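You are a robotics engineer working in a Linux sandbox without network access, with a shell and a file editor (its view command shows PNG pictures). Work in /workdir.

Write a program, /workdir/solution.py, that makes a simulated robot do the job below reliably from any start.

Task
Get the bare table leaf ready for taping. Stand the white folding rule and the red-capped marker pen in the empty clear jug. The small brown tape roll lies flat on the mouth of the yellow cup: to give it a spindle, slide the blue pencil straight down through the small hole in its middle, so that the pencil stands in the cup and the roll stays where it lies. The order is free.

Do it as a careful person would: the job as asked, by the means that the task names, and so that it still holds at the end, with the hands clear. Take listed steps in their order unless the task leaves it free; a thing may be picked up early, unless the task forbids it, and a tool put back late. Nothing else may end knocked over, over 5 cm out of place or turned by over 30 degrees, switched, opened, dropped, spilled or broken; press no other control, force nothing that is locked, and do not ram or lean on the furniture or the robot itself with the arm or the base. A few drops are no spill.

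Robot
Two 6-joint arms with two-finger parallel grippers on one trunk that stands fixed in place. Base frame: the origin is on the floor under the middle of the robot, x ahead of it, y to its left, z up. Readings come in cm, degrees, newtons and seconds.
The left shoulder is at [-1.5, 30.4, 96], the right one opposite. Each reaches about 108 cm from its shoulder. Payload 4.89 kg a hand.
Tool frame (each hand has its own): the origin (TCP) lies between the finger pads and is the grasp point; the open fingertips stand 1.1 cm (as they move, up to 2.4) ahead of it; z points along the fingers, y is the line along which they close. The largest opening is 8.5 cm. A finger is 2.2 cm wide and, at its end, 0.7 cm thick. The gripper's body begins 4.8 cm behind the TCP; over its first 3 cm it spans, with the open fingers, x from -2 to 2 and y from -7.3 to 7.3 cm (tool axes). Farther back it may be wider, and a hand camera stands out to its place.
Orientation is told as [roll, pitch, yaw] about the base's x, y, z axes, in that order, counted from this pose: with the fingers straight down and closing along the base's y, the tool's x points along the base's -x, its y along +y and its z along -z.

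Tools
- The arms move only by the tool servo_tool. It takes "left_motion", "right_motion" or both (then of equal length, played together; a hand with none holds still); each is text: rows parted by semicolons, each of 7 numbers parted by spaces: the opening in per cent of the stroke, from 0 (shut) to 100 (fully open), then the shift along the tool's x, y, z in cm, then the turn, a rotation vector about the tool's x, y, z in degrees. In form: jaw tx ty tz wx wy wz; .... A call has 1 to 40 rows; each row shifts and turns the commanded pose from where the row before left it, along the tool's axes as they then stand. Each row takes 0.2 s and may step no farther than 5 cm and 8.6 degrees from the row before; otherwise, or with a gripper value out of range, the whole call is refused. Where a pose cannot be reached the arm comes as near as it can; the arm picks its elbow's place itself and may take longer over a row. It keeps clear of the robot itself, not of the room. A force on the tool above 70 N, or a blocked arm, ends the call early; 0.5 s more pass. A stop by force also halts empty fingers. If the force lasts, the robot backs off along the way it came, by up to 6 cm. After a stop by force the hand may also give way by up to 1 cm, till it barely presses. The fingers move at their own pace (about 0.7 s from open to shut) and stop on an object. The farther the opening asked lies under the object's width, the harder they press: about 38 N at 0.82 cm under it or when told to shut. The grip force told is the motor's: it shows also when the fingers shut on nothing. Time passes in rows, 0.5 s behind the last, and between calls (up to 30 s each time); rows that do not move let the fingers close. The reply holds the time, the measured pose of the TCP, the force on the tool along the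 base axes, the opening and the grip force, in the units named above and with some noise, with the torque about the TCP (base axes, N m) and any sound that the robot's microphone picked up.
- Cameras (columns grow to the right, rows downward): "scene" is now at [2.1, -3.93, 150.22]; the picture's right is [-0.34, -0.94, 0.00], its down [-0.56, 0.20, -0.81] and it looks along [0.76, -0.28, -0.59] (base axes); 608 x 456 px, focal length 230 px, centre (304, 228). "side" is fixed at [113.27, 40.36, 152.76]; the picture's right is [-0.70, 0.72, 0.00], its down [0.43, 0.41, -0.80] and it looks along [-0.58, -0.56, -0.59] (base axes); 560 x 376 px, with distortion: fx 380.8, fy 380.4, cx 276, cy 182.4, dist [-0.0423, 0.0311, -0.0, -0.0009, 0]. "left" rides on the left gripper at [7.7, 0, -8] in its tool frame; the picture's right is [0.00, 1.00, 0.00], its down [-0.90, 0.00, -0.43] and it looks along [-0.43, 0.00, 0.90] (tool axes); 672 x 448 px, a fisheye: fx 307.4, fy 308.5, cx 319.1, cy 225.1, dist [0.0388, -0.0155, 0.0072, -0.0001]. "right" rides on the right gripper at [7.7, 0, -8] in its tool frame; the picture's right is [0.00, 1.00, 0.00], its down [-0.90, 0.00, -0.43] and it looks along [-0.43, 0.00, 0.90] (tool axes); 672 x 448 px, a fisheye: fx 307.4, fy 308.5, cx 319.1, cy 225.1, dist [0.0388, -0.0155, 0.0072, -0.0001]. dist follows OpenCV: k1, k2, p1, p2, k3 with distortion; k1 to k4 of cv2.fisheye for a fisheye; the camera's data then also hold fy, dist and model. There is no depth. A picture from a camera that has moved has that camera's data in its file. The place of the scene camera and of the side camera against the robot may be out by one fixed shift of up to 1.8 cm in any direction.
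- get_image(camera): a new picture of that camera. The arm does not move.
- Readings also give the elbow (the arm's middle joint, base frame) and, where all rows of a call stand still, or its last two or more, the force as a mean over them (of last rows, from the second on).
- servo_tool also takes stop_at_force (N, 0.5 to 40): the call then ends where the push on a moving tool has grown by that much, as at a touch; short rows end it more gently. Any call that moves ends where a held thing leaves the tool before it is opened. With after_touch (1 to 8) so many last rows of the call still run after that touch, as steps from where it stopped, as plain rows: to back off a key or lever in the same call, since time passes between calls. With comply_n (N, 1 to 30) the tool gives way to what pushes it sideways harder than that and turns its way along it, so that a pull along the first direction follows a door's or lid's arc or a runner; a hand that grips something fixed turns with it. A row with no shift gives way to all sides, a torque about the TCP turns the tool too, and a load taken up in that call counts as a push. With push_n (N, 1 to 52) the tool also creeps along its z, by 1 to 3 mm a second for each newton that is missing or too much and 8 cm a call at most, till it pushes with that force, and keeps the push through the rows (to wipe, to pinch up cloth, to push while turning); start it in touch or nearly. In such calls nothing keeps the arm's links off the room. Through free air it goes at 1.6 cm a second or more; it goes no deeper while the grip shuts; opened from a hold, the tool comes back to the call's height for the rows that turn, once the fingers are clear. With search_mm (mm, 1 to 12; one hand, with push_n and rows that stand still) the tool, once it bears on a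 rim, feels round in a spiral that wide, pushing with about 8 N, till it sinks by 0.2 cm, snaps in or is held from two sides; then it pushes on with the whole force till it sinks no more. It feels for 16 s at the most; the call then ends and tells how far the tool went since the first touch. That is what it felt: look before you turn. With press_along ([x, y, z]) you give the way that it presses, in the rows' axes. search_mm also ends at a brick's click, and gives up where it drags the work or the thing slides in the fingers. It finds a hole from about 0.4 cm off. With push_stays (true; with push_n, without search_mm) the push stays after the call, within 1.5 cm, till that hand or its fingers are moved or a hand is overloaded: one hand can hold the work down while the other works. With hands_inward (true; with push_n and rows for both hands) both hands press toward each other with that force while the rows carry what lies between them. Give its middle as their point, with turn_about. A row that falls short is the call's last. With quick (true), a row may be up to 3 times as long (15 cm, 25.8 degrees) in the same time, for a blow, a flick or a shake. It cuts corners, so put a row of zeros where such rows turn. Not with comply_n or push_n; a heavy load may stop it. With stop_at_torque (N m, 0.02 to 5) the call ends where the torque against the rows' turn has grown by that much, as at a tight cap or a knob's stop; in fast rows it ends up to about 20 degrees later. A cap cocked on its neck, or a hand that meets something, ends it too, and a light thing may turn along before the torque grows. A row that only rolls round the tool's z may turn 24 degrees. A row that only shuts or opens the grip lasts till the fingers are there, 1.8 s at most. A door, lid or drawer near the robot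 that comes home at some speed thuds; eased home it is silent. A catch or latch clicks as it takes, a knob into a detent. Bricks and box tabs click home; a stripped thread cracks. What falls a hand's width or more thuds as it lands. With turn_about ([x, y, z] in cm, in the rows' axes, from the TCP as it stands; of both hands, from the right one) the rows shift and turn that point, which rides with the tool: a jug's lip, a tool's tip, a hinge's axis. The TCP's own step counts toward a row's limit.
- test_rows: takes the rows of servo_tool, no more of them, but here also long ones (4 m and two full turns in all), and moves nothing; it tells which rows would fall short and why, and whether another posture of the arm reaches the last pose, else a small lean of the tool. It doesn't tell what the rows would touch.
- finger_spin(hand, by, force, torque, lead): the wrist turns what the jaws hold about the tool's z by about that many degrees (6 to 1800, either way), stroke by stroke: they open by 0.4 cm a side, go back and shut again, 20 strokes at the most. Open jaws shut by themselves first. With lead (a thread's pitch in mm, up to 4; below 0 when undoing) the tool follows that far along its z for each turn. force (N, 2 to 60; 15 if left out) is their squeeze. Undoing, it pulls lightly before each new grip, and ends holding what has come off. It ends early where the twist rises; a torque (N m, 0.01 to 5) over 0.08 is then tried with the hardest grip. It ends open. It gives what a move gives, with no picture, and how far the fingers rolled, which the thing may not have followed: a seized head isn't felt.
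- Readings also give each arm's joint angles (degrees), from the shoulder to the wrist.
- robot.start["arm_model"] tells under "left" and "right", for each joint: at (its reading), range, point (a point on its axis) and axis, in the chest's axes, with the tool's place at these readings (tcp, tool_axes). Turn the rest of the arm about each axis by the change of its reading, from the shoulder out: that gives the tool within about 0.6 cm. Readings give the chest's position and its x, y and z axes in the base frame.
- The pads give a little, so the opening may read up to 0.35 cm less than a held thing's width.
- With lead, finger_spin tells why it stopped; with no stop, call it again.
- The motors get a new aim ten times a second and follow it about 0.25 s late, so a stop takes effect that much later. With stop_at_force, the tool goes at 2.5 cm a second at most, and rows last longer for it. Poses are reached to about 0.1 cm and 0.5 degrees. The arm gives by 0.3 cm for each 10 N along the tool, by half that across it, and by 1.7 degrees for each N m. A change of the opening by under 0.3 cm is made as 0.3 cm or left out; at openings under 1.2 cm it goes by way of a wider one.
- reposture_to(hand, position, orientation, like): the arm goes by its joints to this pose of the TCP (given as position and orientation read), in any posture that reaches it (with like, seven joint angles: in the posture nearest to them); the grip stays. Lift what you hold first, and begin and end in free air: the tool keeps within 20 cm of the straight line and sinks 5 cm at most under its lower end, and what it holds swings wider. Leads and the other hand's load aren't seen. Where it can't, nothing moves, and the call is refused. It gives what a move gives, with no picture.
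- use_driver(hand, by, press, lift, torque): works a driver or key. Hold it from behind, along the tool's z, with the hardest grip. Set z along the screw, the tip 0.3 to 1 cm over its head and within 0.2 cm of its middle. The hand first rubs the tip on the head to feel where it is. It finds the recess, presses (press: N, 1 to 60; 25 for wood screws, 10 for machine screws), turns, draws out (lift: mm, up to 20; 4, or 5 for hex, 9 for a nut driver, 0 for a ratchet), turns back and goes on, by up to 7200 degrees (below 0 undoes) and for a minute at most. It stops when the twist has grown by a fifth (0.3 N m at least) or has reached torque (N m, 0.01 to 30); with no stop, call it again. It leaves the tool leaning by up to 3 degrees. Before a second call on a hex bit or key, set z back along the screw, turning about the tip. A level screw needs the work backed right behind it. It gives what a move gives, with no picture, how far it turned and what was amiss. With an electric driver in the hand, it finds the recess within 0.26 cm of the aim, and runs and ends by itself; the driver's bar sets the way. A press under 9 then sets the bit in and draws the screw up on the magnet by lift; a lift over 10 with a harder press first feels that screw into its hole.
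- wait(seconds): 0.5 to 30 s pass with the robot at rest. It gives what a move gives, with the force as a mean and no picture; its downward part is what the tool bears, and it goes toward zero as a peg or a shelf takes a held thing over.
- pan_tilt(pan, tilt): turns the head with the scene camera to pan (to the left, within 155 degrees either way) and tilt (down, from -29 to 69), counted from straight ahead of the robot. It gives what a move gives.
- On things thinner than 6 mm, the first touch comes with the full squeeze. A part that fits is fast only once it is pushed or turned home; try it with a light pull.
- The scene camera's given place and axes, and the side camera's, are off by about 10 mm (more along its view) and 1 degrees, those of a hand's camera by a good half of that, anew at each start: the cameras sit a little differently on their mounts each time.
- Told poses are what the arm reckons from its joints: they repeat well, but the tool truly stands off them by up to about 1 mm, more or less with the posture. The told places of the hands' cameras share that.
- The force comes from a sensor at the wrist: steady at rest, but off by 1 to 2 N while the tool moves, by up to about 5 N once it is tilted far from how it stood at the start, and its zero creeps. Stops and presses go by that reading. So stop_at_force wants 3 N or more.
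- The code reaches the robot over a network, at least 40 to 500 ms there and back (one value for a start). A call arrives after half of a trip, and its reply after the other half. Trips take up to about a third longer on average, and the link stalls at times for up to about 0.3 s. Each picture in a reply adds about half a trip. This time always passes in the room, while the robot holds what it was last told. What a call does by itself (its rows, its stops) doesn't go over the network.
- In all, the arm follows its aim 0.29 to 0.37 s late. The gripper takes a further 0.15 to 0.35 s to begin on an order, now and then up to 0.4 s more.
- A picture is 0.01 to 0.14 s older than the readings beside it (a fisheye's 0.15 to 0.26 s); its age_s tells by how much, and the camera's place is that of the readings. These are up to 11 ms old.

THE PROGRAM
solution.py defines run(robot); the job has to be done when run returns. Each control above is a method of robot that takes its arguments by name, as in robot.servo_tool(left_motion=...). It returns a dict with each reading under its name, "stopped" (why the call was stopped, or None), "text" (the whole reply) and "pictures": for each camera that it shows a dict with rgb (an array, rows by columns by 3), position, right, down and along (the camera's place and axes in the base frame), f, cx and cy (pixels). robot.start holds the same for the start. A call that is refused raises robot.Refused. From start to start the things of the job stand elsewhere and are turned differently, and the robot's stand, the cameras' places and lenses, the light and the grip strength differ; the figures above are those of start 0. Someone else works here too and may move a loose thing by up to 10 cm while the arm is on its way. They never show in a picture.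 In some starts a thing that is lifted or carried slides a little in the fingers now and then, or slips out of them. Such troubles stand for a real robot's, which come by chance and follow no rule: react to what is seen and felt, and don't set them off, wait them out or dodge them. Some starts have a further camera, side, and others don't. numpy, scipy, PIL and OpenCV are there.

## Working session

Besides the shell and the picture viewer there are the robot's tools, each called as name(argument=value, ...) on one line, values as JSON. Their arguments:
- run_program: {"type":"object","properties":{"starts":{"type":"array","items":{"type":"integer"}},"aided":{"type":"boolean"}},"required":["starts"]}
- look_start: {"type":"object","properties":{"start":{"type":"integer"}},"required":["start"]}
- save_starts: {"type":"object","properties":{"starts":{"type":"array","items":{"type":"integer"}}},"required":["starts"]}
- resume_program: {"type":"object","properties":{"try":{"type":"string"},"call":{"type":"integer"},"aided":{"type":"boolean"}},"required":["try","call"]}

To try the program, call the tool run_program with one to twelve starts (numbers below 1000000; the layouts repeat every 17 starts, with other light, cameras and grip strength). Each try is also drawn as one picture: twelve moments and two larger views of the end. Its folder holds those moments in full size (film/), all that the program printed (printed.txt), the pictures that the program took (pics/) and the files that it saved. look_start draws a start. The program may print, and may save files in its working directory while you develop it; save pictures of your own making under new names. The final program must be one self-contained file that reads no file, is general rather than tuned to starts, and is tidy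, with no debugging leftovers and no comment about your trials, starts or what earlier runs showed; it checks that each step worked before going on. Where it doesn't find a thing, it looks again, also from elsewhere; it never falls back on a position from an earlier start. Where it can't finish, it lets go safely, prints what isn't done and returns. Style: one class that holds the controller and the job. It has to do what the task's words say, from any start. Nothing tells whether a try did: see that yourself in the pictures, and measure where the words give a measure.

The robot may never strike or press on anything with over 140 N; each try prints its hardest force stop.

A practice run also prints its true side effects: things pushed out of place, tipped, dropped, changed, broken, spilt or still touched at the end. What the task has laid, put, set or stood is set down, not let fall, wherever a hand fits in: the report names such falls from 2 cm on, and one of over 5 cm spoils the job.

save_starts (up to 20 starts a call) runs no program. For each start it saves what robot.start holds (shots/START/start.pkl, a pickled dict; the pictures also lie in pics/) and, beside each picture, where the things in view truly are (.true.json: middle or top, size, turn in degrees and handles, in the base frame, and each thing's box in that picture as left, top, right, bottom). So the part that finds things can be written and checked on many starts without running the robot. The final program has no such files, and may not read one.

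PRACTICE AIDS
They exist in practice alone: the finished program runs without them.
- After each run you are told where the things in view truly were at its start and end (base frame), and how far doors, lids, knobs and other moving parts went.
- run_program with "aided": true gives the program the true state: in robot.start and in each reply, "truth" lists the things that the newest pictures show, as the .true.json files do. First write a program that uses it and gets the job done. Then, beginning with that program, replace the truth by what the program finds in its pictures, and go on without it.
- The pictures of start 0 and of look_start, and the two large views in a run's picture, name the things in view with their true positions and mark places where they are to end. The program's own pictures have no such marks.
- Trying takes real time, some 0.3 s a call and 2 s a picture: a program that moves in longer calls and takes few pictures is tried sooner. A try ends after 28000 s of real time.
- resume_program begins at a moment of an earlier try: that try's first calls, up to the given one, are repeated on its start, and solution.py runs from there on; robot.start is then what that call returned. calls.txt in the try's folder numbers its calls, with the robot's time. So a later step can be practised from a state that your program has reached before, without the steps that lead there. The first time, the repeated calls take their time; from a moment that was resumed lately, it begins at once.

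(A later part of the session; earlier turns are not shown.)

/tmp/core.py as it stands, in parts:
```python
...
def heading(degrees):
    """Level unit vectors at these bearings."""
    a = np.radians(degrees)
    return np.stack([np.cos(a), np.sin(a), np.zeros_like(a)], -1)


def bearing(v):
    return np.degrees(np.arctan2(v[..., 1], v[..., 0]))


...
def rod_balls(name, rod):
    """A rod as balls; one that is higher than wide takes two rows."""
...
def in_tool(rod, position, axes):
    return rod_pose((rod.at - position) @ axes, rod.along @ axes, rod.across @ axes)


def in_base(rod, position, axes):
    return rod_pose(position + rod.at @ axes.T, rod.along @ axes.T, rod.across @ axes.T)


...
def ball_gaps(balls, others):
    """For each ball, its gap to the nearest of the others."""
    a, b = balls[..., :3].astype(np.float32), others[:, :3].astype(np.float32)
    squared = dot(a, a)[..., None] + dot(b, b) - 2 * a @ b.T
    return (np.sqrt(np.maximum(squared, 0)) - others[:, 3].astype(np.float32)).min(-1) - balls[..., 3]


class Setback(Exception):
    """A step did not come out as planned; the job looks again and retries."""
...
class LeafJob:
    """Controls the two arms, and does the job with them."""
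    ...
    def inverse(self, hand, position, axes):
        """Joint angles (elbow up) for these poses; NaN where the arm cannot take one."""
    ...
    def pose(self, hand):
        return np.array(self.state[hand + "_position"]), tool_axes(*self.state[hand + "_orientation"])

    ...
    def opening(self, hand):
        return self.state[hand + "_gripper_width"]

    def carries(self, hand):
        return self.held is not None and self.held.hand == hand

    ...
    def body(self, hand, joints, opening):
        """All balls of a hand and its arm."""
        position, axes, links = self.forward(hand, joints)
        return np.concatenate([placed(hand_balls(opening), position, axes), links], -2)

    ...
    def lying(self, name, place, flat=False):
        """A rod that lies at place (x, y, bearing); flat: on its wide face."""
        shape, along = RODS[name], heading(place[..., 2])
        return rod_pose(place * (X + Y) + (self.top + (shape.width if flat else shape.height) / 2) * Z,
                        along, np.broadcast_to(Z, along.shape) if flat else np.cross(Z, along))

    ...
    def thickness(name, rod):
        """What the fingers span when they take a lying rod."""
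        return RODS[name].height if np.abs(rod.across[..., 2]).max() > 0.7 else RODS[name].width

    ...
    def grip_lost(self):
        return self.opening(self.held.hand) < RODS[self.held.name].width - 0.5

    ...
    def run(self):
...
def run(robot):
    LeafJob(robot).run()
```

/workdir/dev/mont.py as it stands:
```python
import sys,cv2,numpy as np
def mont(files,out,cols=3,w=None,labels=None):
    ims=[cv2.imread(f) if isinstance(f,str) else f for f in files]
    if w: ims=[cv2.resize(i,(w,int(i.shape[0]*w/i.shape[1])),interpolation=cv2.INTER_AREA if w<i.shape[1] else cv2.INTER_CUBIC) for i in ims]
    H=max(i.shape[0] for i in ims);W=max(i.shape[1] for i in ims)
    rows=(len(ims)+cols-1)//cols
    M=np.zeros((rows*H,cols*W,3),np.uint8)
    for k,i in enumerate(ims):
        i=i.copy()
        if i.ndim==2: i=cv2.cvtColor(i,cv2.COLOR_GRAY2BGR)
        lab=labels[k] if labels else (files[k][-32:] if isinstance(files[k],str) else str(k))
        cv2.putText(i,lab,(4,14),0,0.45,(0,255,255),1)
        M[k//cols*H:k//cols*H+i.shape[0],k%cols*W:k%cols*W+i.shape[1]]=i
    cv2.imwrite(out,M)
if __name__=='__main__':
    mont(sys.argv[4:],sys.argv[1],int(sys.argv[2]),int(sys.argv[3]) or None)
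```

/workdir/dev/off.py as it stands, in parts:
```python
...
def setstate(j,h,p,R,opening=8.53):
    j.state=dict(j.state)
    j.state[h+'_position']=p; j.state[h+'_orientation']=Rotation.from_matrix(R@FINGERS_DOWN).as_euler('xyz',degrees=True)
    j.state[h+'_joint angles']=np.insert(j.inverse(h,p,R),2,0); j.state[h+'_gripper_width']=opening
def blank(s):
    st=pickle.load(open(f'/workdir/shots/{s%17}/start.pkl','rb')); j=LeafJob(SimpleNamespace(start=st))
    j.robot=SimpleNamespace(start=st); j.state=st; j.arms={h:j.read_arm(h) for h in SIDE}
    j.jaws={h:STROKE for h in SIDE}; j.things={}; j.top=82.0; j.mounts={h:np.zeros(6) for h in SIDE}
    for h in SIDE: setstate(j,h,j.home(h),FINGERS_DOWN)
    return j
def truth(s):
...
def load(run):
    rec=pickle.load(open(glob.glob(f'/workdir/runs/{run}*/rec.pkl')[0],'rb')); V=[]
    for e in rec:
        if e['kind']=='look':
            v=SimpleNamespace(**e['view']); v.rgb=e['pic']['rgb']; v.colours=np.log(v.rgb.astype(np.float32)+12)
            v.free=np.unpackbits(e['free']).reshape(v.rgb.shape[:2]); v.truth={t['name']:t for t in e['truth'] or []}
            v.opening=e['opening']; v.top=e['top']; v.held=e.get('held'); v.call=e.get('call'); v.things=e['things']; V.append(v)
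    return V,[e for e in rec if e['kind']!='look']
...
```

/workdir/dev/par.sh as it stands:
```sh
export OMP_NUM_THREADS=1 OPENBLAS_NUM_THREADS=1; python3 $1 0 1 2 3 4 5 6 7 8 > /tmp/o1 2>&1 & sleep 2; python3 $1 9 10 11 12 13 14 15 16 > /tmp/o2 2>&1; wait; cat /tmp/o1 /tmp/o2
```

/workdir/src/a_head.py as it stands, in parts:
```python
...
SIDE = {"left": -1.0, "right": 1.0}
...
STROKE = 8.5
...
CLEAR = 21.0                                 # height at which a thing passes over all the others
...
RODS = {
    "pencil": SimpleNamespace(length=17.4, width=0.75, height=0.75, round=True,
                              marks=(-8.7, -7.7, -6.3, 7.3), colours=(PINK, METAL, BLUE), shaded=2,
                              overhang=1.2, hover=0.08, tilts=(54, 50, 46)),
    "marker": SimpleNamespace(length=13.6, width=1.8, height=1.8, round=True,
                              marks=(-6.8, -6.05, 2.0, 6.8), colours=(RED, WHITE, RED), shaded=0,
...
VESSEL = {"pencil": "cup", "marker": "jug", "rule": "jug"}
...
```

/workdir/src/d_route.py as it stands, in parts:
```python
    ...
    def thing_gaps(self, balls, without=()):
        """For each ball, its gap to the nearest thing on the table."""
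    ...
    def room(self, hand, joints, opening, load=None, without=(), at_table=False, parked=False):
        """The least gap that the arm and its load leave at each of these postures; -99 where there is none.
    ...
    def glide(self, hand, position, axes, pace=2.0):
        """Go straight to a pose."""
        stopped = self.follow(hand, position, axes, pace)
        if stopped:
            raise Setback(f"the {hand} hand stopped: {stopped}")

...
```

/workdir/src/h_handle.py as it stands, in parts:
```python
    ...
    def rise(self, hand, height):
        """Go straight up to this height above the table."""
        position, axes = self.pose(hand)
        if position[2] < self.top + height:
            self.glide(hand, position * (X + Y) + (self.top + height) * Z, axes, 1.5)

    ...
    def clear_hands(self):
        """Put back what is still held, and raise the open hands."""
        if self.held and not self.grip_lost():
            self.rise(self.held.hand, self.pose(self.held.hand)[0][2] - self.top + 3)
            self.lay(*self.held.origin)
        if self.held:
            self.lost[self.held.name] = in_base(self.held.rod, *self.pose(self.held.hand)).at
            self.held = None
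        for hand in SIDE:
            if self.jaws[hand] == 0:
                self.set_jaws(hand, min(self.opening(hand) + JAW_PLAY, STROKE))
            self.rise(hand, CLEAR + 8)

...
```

```bash
cd /workdir; cat > dev/kin.py <<'E'
"""Kinematic dry run of the job: perfect sight, no physics."""
from off import *
import copy, core, traceback
class Fake:
    class Refused(Exception): pass
    def __init__(s,st): s.start=st
    def wait(s,seconds): return s.j.state
    def servo_tool(s,left_motion=None,right_motion=None,**k):
        j=s.j; h='left' if left_motion else 'right'; p,R=j.pose(h); op=j.opening(h); stop=None; j.calls+=1
        rows=[list(map(float,r.split())) for r in (left_motion or right_motion).split(';')]; assert len(rows)<=40
        for r in rows:
            assert np.linalg.norm(r[1:4])<=5 and np.linalg.norm(r[4:])<=8.6,r
            p2=p+R@r[1:4]; R2=R@Rotation.from_rotvec(r[4:],degrees=True).as_matrix()
            lim=j.arms[h].limits.copy(); j.arms[h].limits=lim+[-2,2]; q=j.inverse(h,p2,R2)
            if np.isnan(q).any(): j.arms[h].limits=lim; j.events.append('IK'); stop='ik'; break
            p,R=p2,R2; op=r[0]/100*STROKE; j.t+=0.2
            if j.grip is None and op==0:
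                for n in RODS:
                    t=j.T.get(n)
                    if t is not None and n not in j.stood and ball_gaps(np.array([[*p+R@[0,0,1.5],0.]]),rod_balls(n,t))[0]<0.8: j.grip=(h,n,in_tool(j.T.pop(n),p,R),j.thickness(n,t)); break
            if j.grip and j.grip[0]==h:
                _,n,hold,w=j.grip; rod=in_base(hold,p,R)
                if op>w:
                    j.grip=None
                    if abs(rod.along[2])>.7:
                        if np.linalg.norm((rod.at-j.T[VESSEL[n]].at)[:2])<(5 if n!='pencil' else .6): j.stood.add(n); j.T[n]=rod
                        else: j.events.append('MISS'); j.drop(n,rod)
                        if n=='pencil' and n in j.stood: del j.T[n]
                    else: j.T[n]=rod
                elif rod.at[2]>88 and np.linalg.norm(r[1:])>0 and j.rng.random()<j.slip and j.slips<2: j.slips+=1; j.grip=None; j.drop(n,rod); stop='left the tool'; op=0
                else: op=w
            setstate(j,h,p,R,op); j.arms[h].limits=lim
            keep=j.things; j.things={k:v for k,v in j.T.items() if k in('jug','cup')}
            b=j.body(h,q,op); g=j.thing_gaps(b).min(); j.things=keep
            if g<0 and 'HIT' not in j.events[-1:]: j.events.append('HIT')
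            if stop: break
        j.state['stopped']=stop; return j.state
class Dry(LeafJob):
    def drop(j,n,rod):
        while True:
            at=rod.at[:2]+j.rng.normal(0,7,2); t=j.lying(n,np.array([*at,j.rng.uniform(0,360)]),n=='rule' and j.rng.random()<.7)
            if j.free(n,t,0.1) and j.box[0]<at[0]<j.box[1]+j.beyond and j.box[2]<at[1]<j.box[3]: j.T[n]=t; j.events.append(f'drop {n[0]}({at[0]:.0f},{at[1]:.0f},{bearing(t.along):.0f})'); return
    def free(j,n,t,gap):
        keep=j.things; j.things=j.T
        b=rod_balls(n,t) if n in RODS else np.array([[*t.at+z*Z,6. if n=='jug' else 4.9] for z in (2,8,14)]+([[*t.at+8*Z+8*heading(np.float64(t.handle)),2.5]] if n=='jug' else []))
        g=j.thing_gaps(b,(n,)+(('marker','rule') if n=='jug' and j.stood-{'pencil'} else ())).min(); j.things=keep; return g>gap
    def look(j,hand):
        j.looks+=1
        if j.carries(hand) and j.grip_lost(): raise Setback('slipped')
        return SimpleNamespace(at=j.pose(hand)[0])
    def calibrate(j,v): j.middle=np.array([np.mean(j.box[:2]),np.mean(j.box[2:]),82]); return True
    def best_match(j,n,v,a):
        t=j.T.get(n)
        if t is not None and n not in j.stood and a[0]<t.at[0]<a[1] and a[2]<t.at[1]<a[3]: return copy.deepcopy(t)
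    def find_standing(j,n,v):
        if n in j.stood: j.things[n]=copy.deepcopy(j.T[n])
        return n in j.stood
    def see_pencil_in_roll(j,v): return 'pencil' in j.stood
    def choose_grasp(j,n):
        t=time.time()
        try: g,p=super().choose_grasp(n)
        finally: j.plan=max(j.plan,time.time()-t)
        j.events.append(f'{n[0]}:{g.hand[0]}{g.tilt}'+('' if p is None else f'>{np.linalg.norm(p.at-j.things[n].at):.0f}')); return g,p
def dry(s,seed=0,slip=0.,shuffle=0.,beyond=0):
    st=pickle.load(open(f'/workdir/shots/{s%17}/start.pkl','rb')); r=Fake(st); j=Dry(r); r.j=j; j.state=dict(st,stopped=None)
    j.rng=np.random.default_rng(1000*seed+s); j.T=truth(s); j.grip=None; j.stood=set(); j.events=[]; j.calls=j.looks=j.slips=0; j.t=j.plan=0; j.slip=slip; j.beyond=beyond
    for n in RODS: j.T[n].across=np.cross(Z,j.T[n].along)
    P=np.array([t.at for t in j.T.values()]); cx=(P[:,0].min()+P[:,0].max())/2; cy=(P[:,1].min()+P[:,1].max())/2
    j.box=(cx-15,cx+15,min(cy-55,P[:,1].min()-2),max(cy+55,P[:,1].max()+2))
    for n,t in j.T.items():
        for _ in range(200 if shuffle and j.rng.random()<shuffle else 0):
            u=copy.deepcopy(t); u.at=u.at+j.rng.uniform(3,10)*heading(np.float64(j.rng.uniform(0,360)))
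            if n in RODS: u.along=heading(bearing(u.along)+j.rng.uniform(-40,40)); u.across=np.cross(Z,u.along)
            if j.free(n,u,1.0) and j.box[0]+(n not in RODS)*2<u.at[0]<j.box[1]-(n not in RODS)*2: vars(t).update(vars(u)); break
    said=[]; core.print=lambda m: said.append(m)
    try: j.run()
    except Exception: said.append(traceback.format_exc()[-400:])
    bad=[f'{x[9:70]} x{said.count(x)}' if x.startswith('Setb') else x for x in dict.fromkeys(said) if 'left the tool' not in x and 'Not done' not in x]
    return j,bad
if __name__=='__main__':
    seeds,slip,shuffle,beyond=eval(os.environ.get('K','[0],0,0,0')); quiet=os.environ.get('Q')
    for s in map(int,sys.argv[1:]):
        for seed in seeds:
            j,bad=dry(s,seed,slip,shuffle,beyond); ok=len(j.stood)==3
            if not quiet or not ok or bad or 'HIT' in j.events or 'IK' in j.events: print(s,seed,'ok' if ok else 'FAIL',f'{j.t:.0f}s plan {j.plan:.0f}s',' '.join(dict.fromkeys(j.events)),*bad,flush=True)
E
cd dev; time bash par.sh kin.py
```

```text
0 0 FAIL 504s plan 1s p:l54 m:r50 r:r50 the pencil is not between the fingers. x14
1 0 FAIL 487s plan 1s p:l0>0 p:l54 m:r50 r:r50 the pencil is not between the fingers. x14
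2 0 FAIL 450s plan 2s p:l54 m:r0>0 m:r50 r:r50 the pencil is not between the fingers. x14
3 0 FAIL 483s plan 1s p:l0>0 p:l54 m:l50 r:r50 the pencil is not between the fingers. x14
4 0 FAIL 454s plan 1s p:l54 m:r50 r:r50 the pencil is not between the fingers. x14
5 0 FAIL 493s plan 1s p:l54 m:l0>6 m:l50 r:r50 the pencil is not between the fingers. x14
6 0 FAIL 542s plan 2s p:l0>0 p:l54 m:l0>6 m:r50 r:r50 the pencil is not between the fingers. x14
7 0 FAIL 480s plan 1s p:l0>0 p:l54 m:r50 r:r50 the pencil is not between the fingers. x14
8 0 FAIL 55s plan 0s p:l54 IK the pencil is not between the fingers. x1 the left hand stopped: ik. x44
9 0 FAIL 533s plan 1s p:l54 m:r50 r:r50 the pencil is not between the fingers. x14
10 0 ok 165s plan 1s p:l46 m:r50 r:r50
11 0 ok 163s plan 1s p:r46 m:r50 r:r50
12 0 FAIL 56s plan 0s p:l54 IK the pencil is not between the fingers. x1 the left hand stopped: ik. x44
13 0 FAIL 442s plan 2s p:l0>0 p:l54 m:r50 r:r50 the pencil is not between the fingers. x14
14 0 FAIL 509s plan 1s p:l54 m:r50 r:r50 the pencil is not between the fingers. x14
15 0 FAIL 540s plan 1s p:l0>0 p:l54 m:r50 r:r50 the pencil is not between the fingers. x14
16 0 FAIL 437s plan 1s p:l0>0 p:l54 m:r50 r:l50 the pencil is not between the fingers. x14
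real	1m2.466s
user	1m40.212s
sys	0m2.149s
```

```bash
cd /workdir; python3 - <<'E'
def sub(f,a,b,n=1):
    s=open(f).read(); assert s.count(a)>=1,(f,a); open(f,'w').write(s.replace(a,b) if n==0 else s.replace(a,b,n))
sub('dev/kin.py','[0,0,1.5],0.]]),rod_balls(n,t))[0]<0.8','[0,0,1.9],0.]]),rod_balls(n,t))[0]<1.3')
sub('src/h_handle.py','''        """Go straight up to this height above the table."""
        position, axes = self.pose(hand)
        if position[2] < self.top + height:
            self.glide(hand, position * (X + Y) + (self.top + height) * Z, axes, 1.5)''','''        """Go straight up to this height above the table, or as far as the arm can."""
        position, axes = self.pose(hand)
        steps = position + np.arange(0.5, self.top + height - position[2], 0.5)[:, None] * Z
        joints = self.inverse(hand, steps, np.broadcast_to(axes, (len(steps), 3, 3)))
        steps = steps[np.isfinite(joints.sum(-1).cumsum())]
        if len(steps):
            self.glide(hand, steps[-1], axes, 1.5)''')
sub('src/h_handle.py','self.rise(hand, CLEAR + 8)','self.rise(hand, CLEAR)')
E
cd dev; time bash par.sh kin.py;  K='[1,2,3],0,0.7,0' Q=1 bash par.sh kin.py
```

```text
0 0 ok 168s plan 1s p:l54 m:r50 r:r50
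1 0 ok 186s plan 1s p:l0>0 p:l54 m:r50 r:r50
2 0 ok 188s plan 2s p:l54 m:r0>0 m:r50 r:r50
3 0 ok 181s plan 1s p:l0>0 p:l54 m:l50 r:r50
4 0 ok 170s plan 1s p:l54 m:r50 r:r50
5 0 ok 188s plan 1s p:l54 m:l0>6 m:l50 r:r50
6 0 ok 220s plan 2s p:l0>0 p:l54 m:l0>6 m:r50 r:r50
7 0 ok 197s plan 1s p:l0>0 p:l54 m:r50 r:r50
8 0 ok 165s plan 1s p:l54 m:r50 r:r50
9 0 ok 186s plan 1s p:l54 m:r50 r:r50
10 0 ok 165s plan 1s p:l46 m:r50 r:r50
11 0 ok 165s plan 1s p:r46 m:r50 r:r50
12 0 ok 184s plan 1s p:l54 m:l0>0 m:r50 r:r50
13 0 ok 180s plan 2s p:l0>0 p:l54 m:r50 r:r50
14 0 ok 168s plan 1s p:l54 m:r50 r:r50
15 0 ok 194s plan 1s p:l0>0 p:l54 m:r50 r:r50
16 0 ok 182s plan 1s p:l0>0 p:l54 m:r50 r:l50
5 3 FAIL 400s plan 1s p:l54 m:l25>6 r:r50 no clear way for the left hand. x7 the marker is not between the fingers. x7
9 2 FAIL 67s plan 1s p:r54 m:r50 r:r50 the pencil could not be lined up. x1 no clear way for the right hand. x42
15 3 FAIL 120s plan 1s m:r50 r:r50 no hand can take the pencil where it lies. x14
real	0m43.691s
user	1m12.808s
sys	0m1.936s
```

```bash
cd /workdir/dev; cat > /tmp/t.py <<'E'
import sys; sys.path.insert(0,'/workdir/dev')
from kin import *
import kin
for s,seed in ((5,3),(9,2),(15,3)):
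    orig=LeafJob.attempt; n=[0]
    def att(j,step,*a):
        try: step(*a); return True
        except Setback as e:
            n[0]+=1
            if n[0]<=2:
                print(s,e,[f.name for f in traceback.extract_tb(e.__traceback__)][1:]); print('  ',{k:(np.round(t.at[:2]).tolist(),round(float(bearing(t.along)) if hasattr(t,'along') else getattr(t,'handle',0))) for k,t in j.T.items()})
                for h in SIDE: print('  ',h,j.pose(h)[0],j.joints(h),j.room(h,j.joints(h),j.opening(h),j.load(h)))
            return False
    Dry.attempt=att; dry(s,seed,0,.7,0)
E
python3 /tmp/t.py
```

```text
5 no clear way for the left hand ['put_in', 'pick', 'lay', 'travel']
   {'rule': ([68.0, -25.0], 88), 'jug': ([77.0, -4.0], 87), 'cup': ([63.0, 17.0], 0)}
   left [74.5  20.33 87.87] [ 7.94 52.1  49.85 77.16 93.32 -7.14] 2.5848579007518326
   right [ 48. -46. 122.] [-23.97 -11.22  88.69  77.46  90.   -23.97] 27.85146530087289
5 no clear way for the left hand ['put_in', 'pick', 'lay', 'travel']
   {'rule': ([68.0, -25.0], 88), 'jug': ([77.0, -4.0], 87), 'cup': ([63.0, 17.0], 0)}
   left [74.5  20.33 87.87] [ 7.94 52.1  49.85 77.16 93.32 -7.14] 2.5848578584816604
   right [ 48. -46. 122.] [-23.97 -11.22  88.69  77.46  90.   -23.97] 27.85146530087289
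9 the pencil could not be lined up ['put_in', 'stand', 'line_up']
   {'marker': ([53.0, 22.0], -35), 'rule': ([71.0, -23.0], -146), 'jug': ([67.0, 8.0], 18), 'cup': ([66.0, 21.0], 0)}
   left [ 48.  46. 122.] [-23.95 -11.23  88.68  77.45  90.   -23.95] 2.685777473449707
   right [ 46.53  45.11 102.91] [  67.19   66.1    26.44  126.87  134.62 -134.2 ] 2.6857773780822756
9 no clear way for the right hand ['put_in', 'pick', 'take', 'hover_over', 'travel']
   {'marker': ([53.0, 22.0], -35), 'rule': ([71.0, -23.0], -146), 'jug': ([67.0, 8.0], 18), 'cup': ([66.0, 21.0], 0), 'pencil': ([55.0, 46.0], 7)}
   left [ 48.  46. 122.] [-23.95 -11.23  88.68  77.45  90.   -23.95] -2.0612311363220215
   right [ 40.91  44.43 102.72] [  70.55   60.54   37.04  129.06  136.44 -130.18] -2.06123104095459
15 no hand can take the pencil where it lies ['put_in', 'pick', 'choose_grasp', 'choose_grasp']
   {'marker': ([62.0, 7.0], 61), 'rule': ([65.0, -27.0], 162), 'pencil': ([68.0, 19.0], -178), 'jug': ([77.0, -15.0], -162), 'cup': ([72.0, 10.0], 0)}
   left [ 48.  46. 122.] [-23.94 -11.19  88.65  77.47  90.   -23.94] 27.849527297978312
   right [ 54. -30. 112.] [ -2.16 -13.93 115.01 126.06  89.09  -1.96] 20.629755783081055
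15 no hand can take the pencil where it lies ['put_in', 'pick', 'choose_grasp', 'choose_grasp']
   {'marker': ([62.0, 7.0], 61), 'rule': ([65.0, -27.0], 162), 'pencil': ([68.0, 19.0], -178), 'jug': ([77.0, -15.0], -162), 'cup': ([72.0, 10.0], 0)}
   left [ 48.  46. 122.] [-23.94 -11.19  88.65  77.47  90.   -23.94] 27.849527297978312
   right [ 54. -30. 112.] [ -2.16 -13.93 115.01 126.06  89.09  -1.96] 20.629755783081055
```

```bash
cd /workdir/dev; cat > /tmp/t.py <<'E'
import sys; sys.path.insert(0,'/workdir/dev')
from kin import *
j=blank(15); j.middle=np.array([68,0,82.])
j.things={'marker':j.lying('marker',np.array([62,7,61.])),'rule':j.lying('rule',np.array([65,-27,162.])),'pencil':j.lying('pencil',np.array([68,19,-178.])),'jug':SimpleNamespace(at=np.array([77,-15,82.]),handle=-162.),'cup':SimpleNamespace(at=np.array([72,10,82.]))}
def tr(f,ev,arg):
    if f.f_code.co_name!='choose_grasp': return
    def loc(f,ev,arg):
        if ev=='return':
            L=f.f_locals; print([(g.hand,g.tilt,round(g.mark,2)) for g in L['grips']]); print(len(L['after']),np.sort(L['after'])[-8:],L['places'][np.argsort(L['after'])[-3:]]); print([(round(m,2),vars(g)) for m,g,b in L['moves']])
        return loc
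    return loc
sys.settrace(tr)
try: print(j.choose_grasp('pencil'))
except Setback as e: print(e)
E
python3 /tmp/t.py; python3 - <<'E'
import cv2,numpy as np
cv2.imwrite('/tmp/a.png',np.vstack([np.hstack([cv2.imread(f'/workdir/shots/{s}/pics/000_scene.png')[:456,:608] for s in r]) for r in ((13,16),)]))
E
```

```text
[('left', 54, np.float64(1.5)), ('left', 50, np.float64(1.4)), ('left', 46, np.float64(1.3)), ('right', 54, np.float64(1.5)), ('right', 50, np.float64(1.4)), ('right', 46, np.float64(1.3))]
144 [-7.5  -7.5  -7.5   2.2   2.24  2.84  2.84  2.84] [[68. 19.  0.]
 [68. 19.  0.]
 [68. 19.  0.]]
[(np.float64(-6.46), {'hand': 'left', 'end': 1, 'tilt': 0, 'inset': 2.2}), (np.float64(-6.26), {'hand': 'left', 'end': 1, 'tilt': 25, 'inset': 7.6}), (np.float64(-6.56), {'hand': 'left', 'end': 1, 'tilt': 25, 'inset': 2.2}), (np.float64(-6.36), {'hand': 'left', 'end': 1, 'tilt': 50, 'inset': 7.6}), (np.float64(-6.66), {'hand': 'left', 'end': 1, 'tilt': 50, 'inset': 2.2}), (np.float64(-6.46), {'hand': 'right', 'end': 1, 'tilt': 0, 'inset': 2.2}), (np.float64(-6.26), {'hand': 'right', 'end': 1, 'tilt': 25, 'inset': 7.6}), (np.float64(-6.4), {'hand': 'right', 'end': 1, 'tilt': 25, 'inset': 2.2}), (np.float64(-6.33), {'hand': 'right', 'end': 1, 'tilt': 50, 'inset': 7.6}), (np.float64(-6.5), {'hand': 'right', 'end': 1, 'tilt': 50, 'inset': 2.2})]
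no hand can take the pencil where it lies
```

View /tmp/a.png

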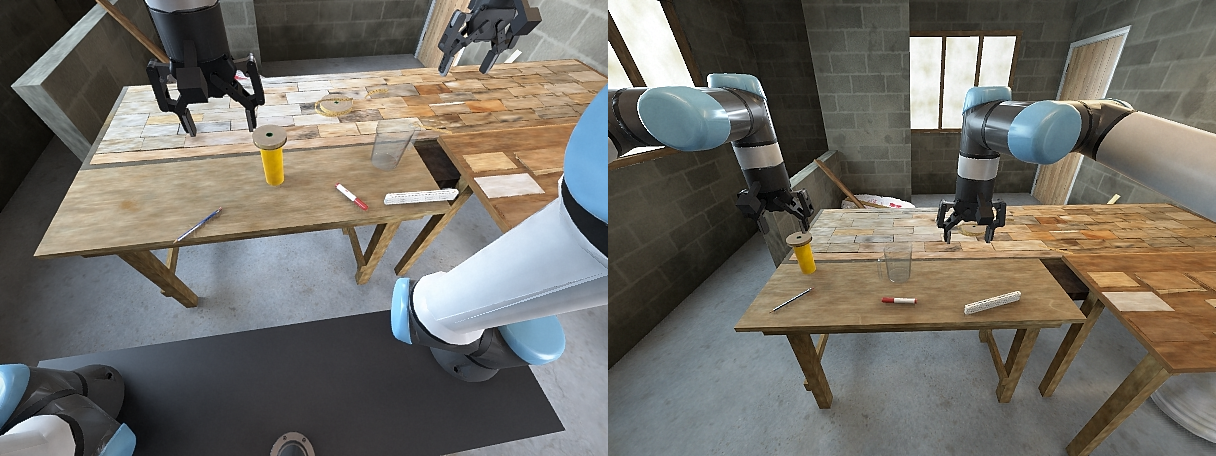

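```bash
cd /workdir; ls; ls src dev; wc -l src/*; cat src/a_head.py src/b_geom.py src/c0_class.py
```

```text
dev
pics
runs
shots
solution.py
src
start0
dev:
build.sh
cal.pkl
cal1.npy
kin.py
mont.py
off.py
par.sh
summ.py
survey_job.py
t1.py
t10.py
t11.py
t12.py
t2.py
t3.py
t4.py
t5.py
t6.py
t7.py
t8.py
t9.py
tail.py
v0.py

src:
a_head.py
b2_cam.py
b3_outline.py
b_geom.py
c0_class.py
c_motion.py
d_route.py
e_calib.py
f_find.py
g_plan.py
h_handle.py
z_run.py
   56 src/a_head.py
   72 src/b2_cam.py
  152 src/b3_outline.py
   99 src/b_geom.py
   17 src/c0_class.py
   81 src/c_motion.py
  143 src/d_route.py
   84 src/e_calib.py
  178 src/f_find.py
  126 src/g_plan.py
  287 src/h_handle.py
    4 src/z_run.py
 1299 total
"""Stand the marker and the folding rule in the jug, and slide the pencil through the tape roll.

Lengths are in cm and angles in degrees, in the base frame unless a comment says otherwise.
"""
from itertools import product
from types import SimpleNamespace

import cv2
import numpy as np
from scipy.optimize import least_squares
from scipy.spatial.transform import Rotation, Slerp

X, Y, Z = np.eye(3)
FINGERS_DOWN = np.diag([-1.0, 1.0, -1.0])
SIDE = {"left": -1.0, "right": 1.0}
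OTHER = {"left": "right", "right": "left"}
STROKE = 8.5
PAD_HALF_WIDTH = 1.1
JAW_PLAY = 2.6                               # by which the jaws stand wider than what they go for
HOVER = 7.5                                  # height of the last look above a grasp
CLEAR = 21.0                                 # height at which a thing passes over all the others
BACK_OFF = 7.0                               # way back along the fingers after letting go
ROLL_GAP = 0.3                               # left between the fingers and the tape roll
PRINT_STEP = 0.05                            # at which the rule's print is sampled
TABLE_AREA = (35.0, 110.0, -85.0, 85.0)      # x and y range within reach that is searched
ATTEMPTS = 14                                # for each rod
ROUND_YAWS = (-75, 0, 75, -130, 130)         # of a hand that looks down on a place
SURVEY = (((64, 46, 118), (0, 0, 0)), ((66, 40, 112), (0, 0, -85)), ((68, 24, 112), (25, 0, 0)),
          ((64, 12, 118), (0, 0, 0)), ((64, 22, 112), (0, 0, 85)), ((54, 30, 112), (0, -25, 0)))    # of the left hand

# Colours, as the log of red, green and blue over those of the table's wood.
WOOD, WHITE, RED, BLUE, PINK, METAL, CEDAR, YELLOW, CORE = np.array([
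    (0, 0, 0), (0.33, 0.5, 0.75), (0.18, -0.45, -0.25), (-0.72, -0.23, 0.42), (0.24, 0.1, 0.3), (0.07, 0.2, 0.36),
    (0.2, 0.14, 0.1), (0.3, 0.2, -0.7), (-1.0, -0.5, -0.5)])
GLASS, GLASS_EDGE = np.array([(-8, 0, 8), (-10, -2, 6)])      # weights that tell the jug's tint
SHARP, SOFT = (1.2, 3.0), (2.0, 4.0)                          # pixels to either side of a clear or a faint edge

# The things, as measured. Heights count from the table top. A rod's bands have these colours between these
# marks, which count from its middle toward its head: the marker's cap or the pencil's point. It is gripped
# overhang from an end, with the pads' lowest corner hover above the table and the fingers leaning by a tilt.
RODS = {
    "pencil": SimpleNamespace(length=17.4, width=0.75, height=0.75, round=True,
                              marks=(-8.7, -7.7, -6.3, 7.3), colours=(PINK, METAL, BLUE), shaded=2,
                              overhang=1.2, hover=0.08, tilts=(54, 50, 46)),
    "marker": SimpleNamespace(length=13.6, width=1.8, height=1.8, round=True,
                              marks=(-6.8, -6.05, 2.0, 6.8), colours=(RED, WHITE, RED), shaded=0,
                              overhang=1.7, hover=0.2, tilts=(50, 45, 54, 40)),
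    "rule": SimpleNamespace(length=23.5, width=1.7, height=3.4, round=False,
                            marks=(-11.75, 11.75), colours=(WHITE,), shaded=0,
                            overhang=4.0, hover=0.4, tilts=(50, 54, 45, 40)),
}
VESSEL = {"pencil": "cup", "marker": "jug", "rule": "jug"}
LEAST_MATCH = {"pencil": 0.4, "marker": 0.45, "rule": 0.6, "jug": 0.17, "cup": 0.3, "standing": 0.3, "held": 0.3}
JUG = SimpleNamespace(foot=5.0, rim=6.0, height=14.5, floor=0.35, wall=0.3, spout=1.2, handle=9.4)
CUP = SimpleNamespace(foot=3.0, radius=3.4, floor=0.4)
ROLL = SimpleNamespace(radius=4.9, bottom=16.5, top=18.1, core=1.1, hole=0.9)


def unit(v):
    v = np.asarray(v, float)
    return v / (np.linalg.norm(v, axis=-1, keepdims=True) + 1e-12)


def dot(a, b):
    return np.sum(a * b, axis=-1)


def heading(degrees):
    """Level unit vectors at these bearings."""
    a = np.radians(degrees)
    return np.stack([np.cos(a), np.sin(a), np.zeros_like(a)], -1)


def bearing(v):
    return np.degrees(np.arctan2(v[..., 1], v[..., 0]))


def turn(axis, degrees):
    return Rotation.from_rotvec(unit(axis) * np.asarray(degrees)[..., None], degrees=True).as_matrix()


def tool_axes(roll, pitch, yaw):
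    return Rotation.from_euler("xyz", [roll, pitch, yaw], degrees=True).as_matrix() @ FINGERS_DOWN


def fingertip(opening):
    """How far the fingertips stand ahead of the TCP; they swing forward as they shut."""
    return np.sqrt(5.7 ** 2 - (opening / 2 - 0.5) ** 2) - 3.25


def balls_along(a, b, radius, count):
    """A row of balls (x, y, z, radius) from a to b."""
    t = np.linspace(0, 1, count)[:, None]
    centres = np.asarray(a)[..., None, :] * (1 - t) + np.asarray(b)[..., None, :] * t
    return np.concatenate([centres, np.full(centres.shape[:-1] + (1,), radius)], -1)


def hand_balls(opening):
    """The gripper as balls in the tool frame; the first twelve are the pads."""
    tip, half = fingertip(opening), opening / 2
    quarter = [(0.7, half + 0.4, tip - 0.4, 0.45), (0.7, half + 0.4, tip - 1.5, 0.45),
               (0.5, half + 0.6, tip - 2.9, 0.7), (1.0, half + 1.0, tip - 4.9, 1.05),
               (1.0, half + 2.2, tip - 5.1, 1.05), (1.0, half / 2 + 3.8, tip - 7.2, 1.1),
               (1.0, 5.4, tip - 9.2, 1.2), (0.0, 1.6, -6.8, 2.1)]
    balls = [(i * x, j * y, z, r) for x, y, z, r in quarter for i in (-1, 1) for j in (-1, 1)]
    balls += [(-5.0, y, z, 1.4) for y in (-1.0, 1.0) for z in (-9.2, -11.2)]
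    balls += [(0, 0, -11.5, 4.0), (0, 0, -15.0, 4.2), (8.2, 0, -9.8, 2.3), (5.3, 0, -11.3, 1.1)]
    return np.array(balls)


def rod_balls(name, rod):
    """A rod as balls; one that is higher than wide takes two rows."""
    shape = RODS[name]
    radius = shape.width / 2 * (1.0 if shape.round else 1.12)
    half, up = rod.along * (shape.length - shape.width) / 2, np.cross(rod.along, rod.across)
    rows = [rod.at] if shape.round else [rod.at + k * up * (shape.height - shape.width) / 2 for k in (-1, 1)]
    return np.concatenate([balls_along(middle - half, middle + half, radius, 15) for middle in rows], -2)


def rod_pose(at, along, across):
    """A rod's middle, the way to its head and the way of its width."""
    return SimpleNamespace(at=at, along=along, across=across)


def in_tool(rod, position, axes):
    return rod_pose((rod.at - position) @ axes, rod.along @ axes, rod.across @ axes)


def in_base(rod, position, axes):
    return rod_pose(position + rod.at @ axes.T, rod.along @ axes.T, rod.across @ axes.T)


def slid(rod, p):
    """A held rod after it has moved by p: along itself, across and round between the pads, then out of their plane."""
    pads, normal = np.array([0, 0, 1.2]), np.cross(Y, rod.along)
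    turned = Rotation.from_rotvec(p[..., 2:3] * Y + p[..., 4:] * normal, degrees=True)
    at = turned.apply(rod.at - pads + p[..., :1] * rod.along + p[..., 1:2] * normal) + pads + p[..., 3:4] * Y
    return rod_pose(at, turned.apply(rod.along), turned.apply(rod.across))


def placed(balls, position, axes):
    """Balls of the tool frame, carried to these poses."""
    centres = np.einsum("...ab,nb->...na", axes, balls[:, :3]) + position[..., None, :]
    return np.concatenate([centres, np.broadcast_to(balls[:, 3:], centres.shape[:-1] + (1,))], -1)


def ball_gaps(balls, others):
    """For each ball, its gap to the nearest of the others."""
    a, b = balls[..., :3].astype(np.float32), others[:, :3].astype(np.float32)
    squared = dot(a, a)[..., None] + dot(b, b) - 2 * a @ b.T
    return (np.sqrt(np.maximum(squared, 0)) - others[:, 3].astype(np.float32)).min(-1) - balls[..., 3]


class Setback(Exception):
    """A step did not come out as planned; the job looks again and retries."""


class LeafJob:
    """Controls the two arms, and does the job with them."""

    def __init__(self, robot):
        self.robot, self.state = robot, robot.start
        self.arms = {hand: self.read_arm(hand) for hand in SIDE}
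        self.jaws = {hand: STROKE for hand in SIDE}
        self.mounts = {hand: np.zeros(6) for hand in SIDE}
        self.top = 82.0                      # the table's height, until it is measured
        self.middle = None                   # the table's middle, once it is measured
        self.surveys = 0
        self.things = {}                     # where each thing was last seen
        self.lost = {}                       # where each rod that has to be found again went missing
        self.held = None                     # the hand that holds a rod, the rod's name and its pose in the tool frame
        self.done = set()
```

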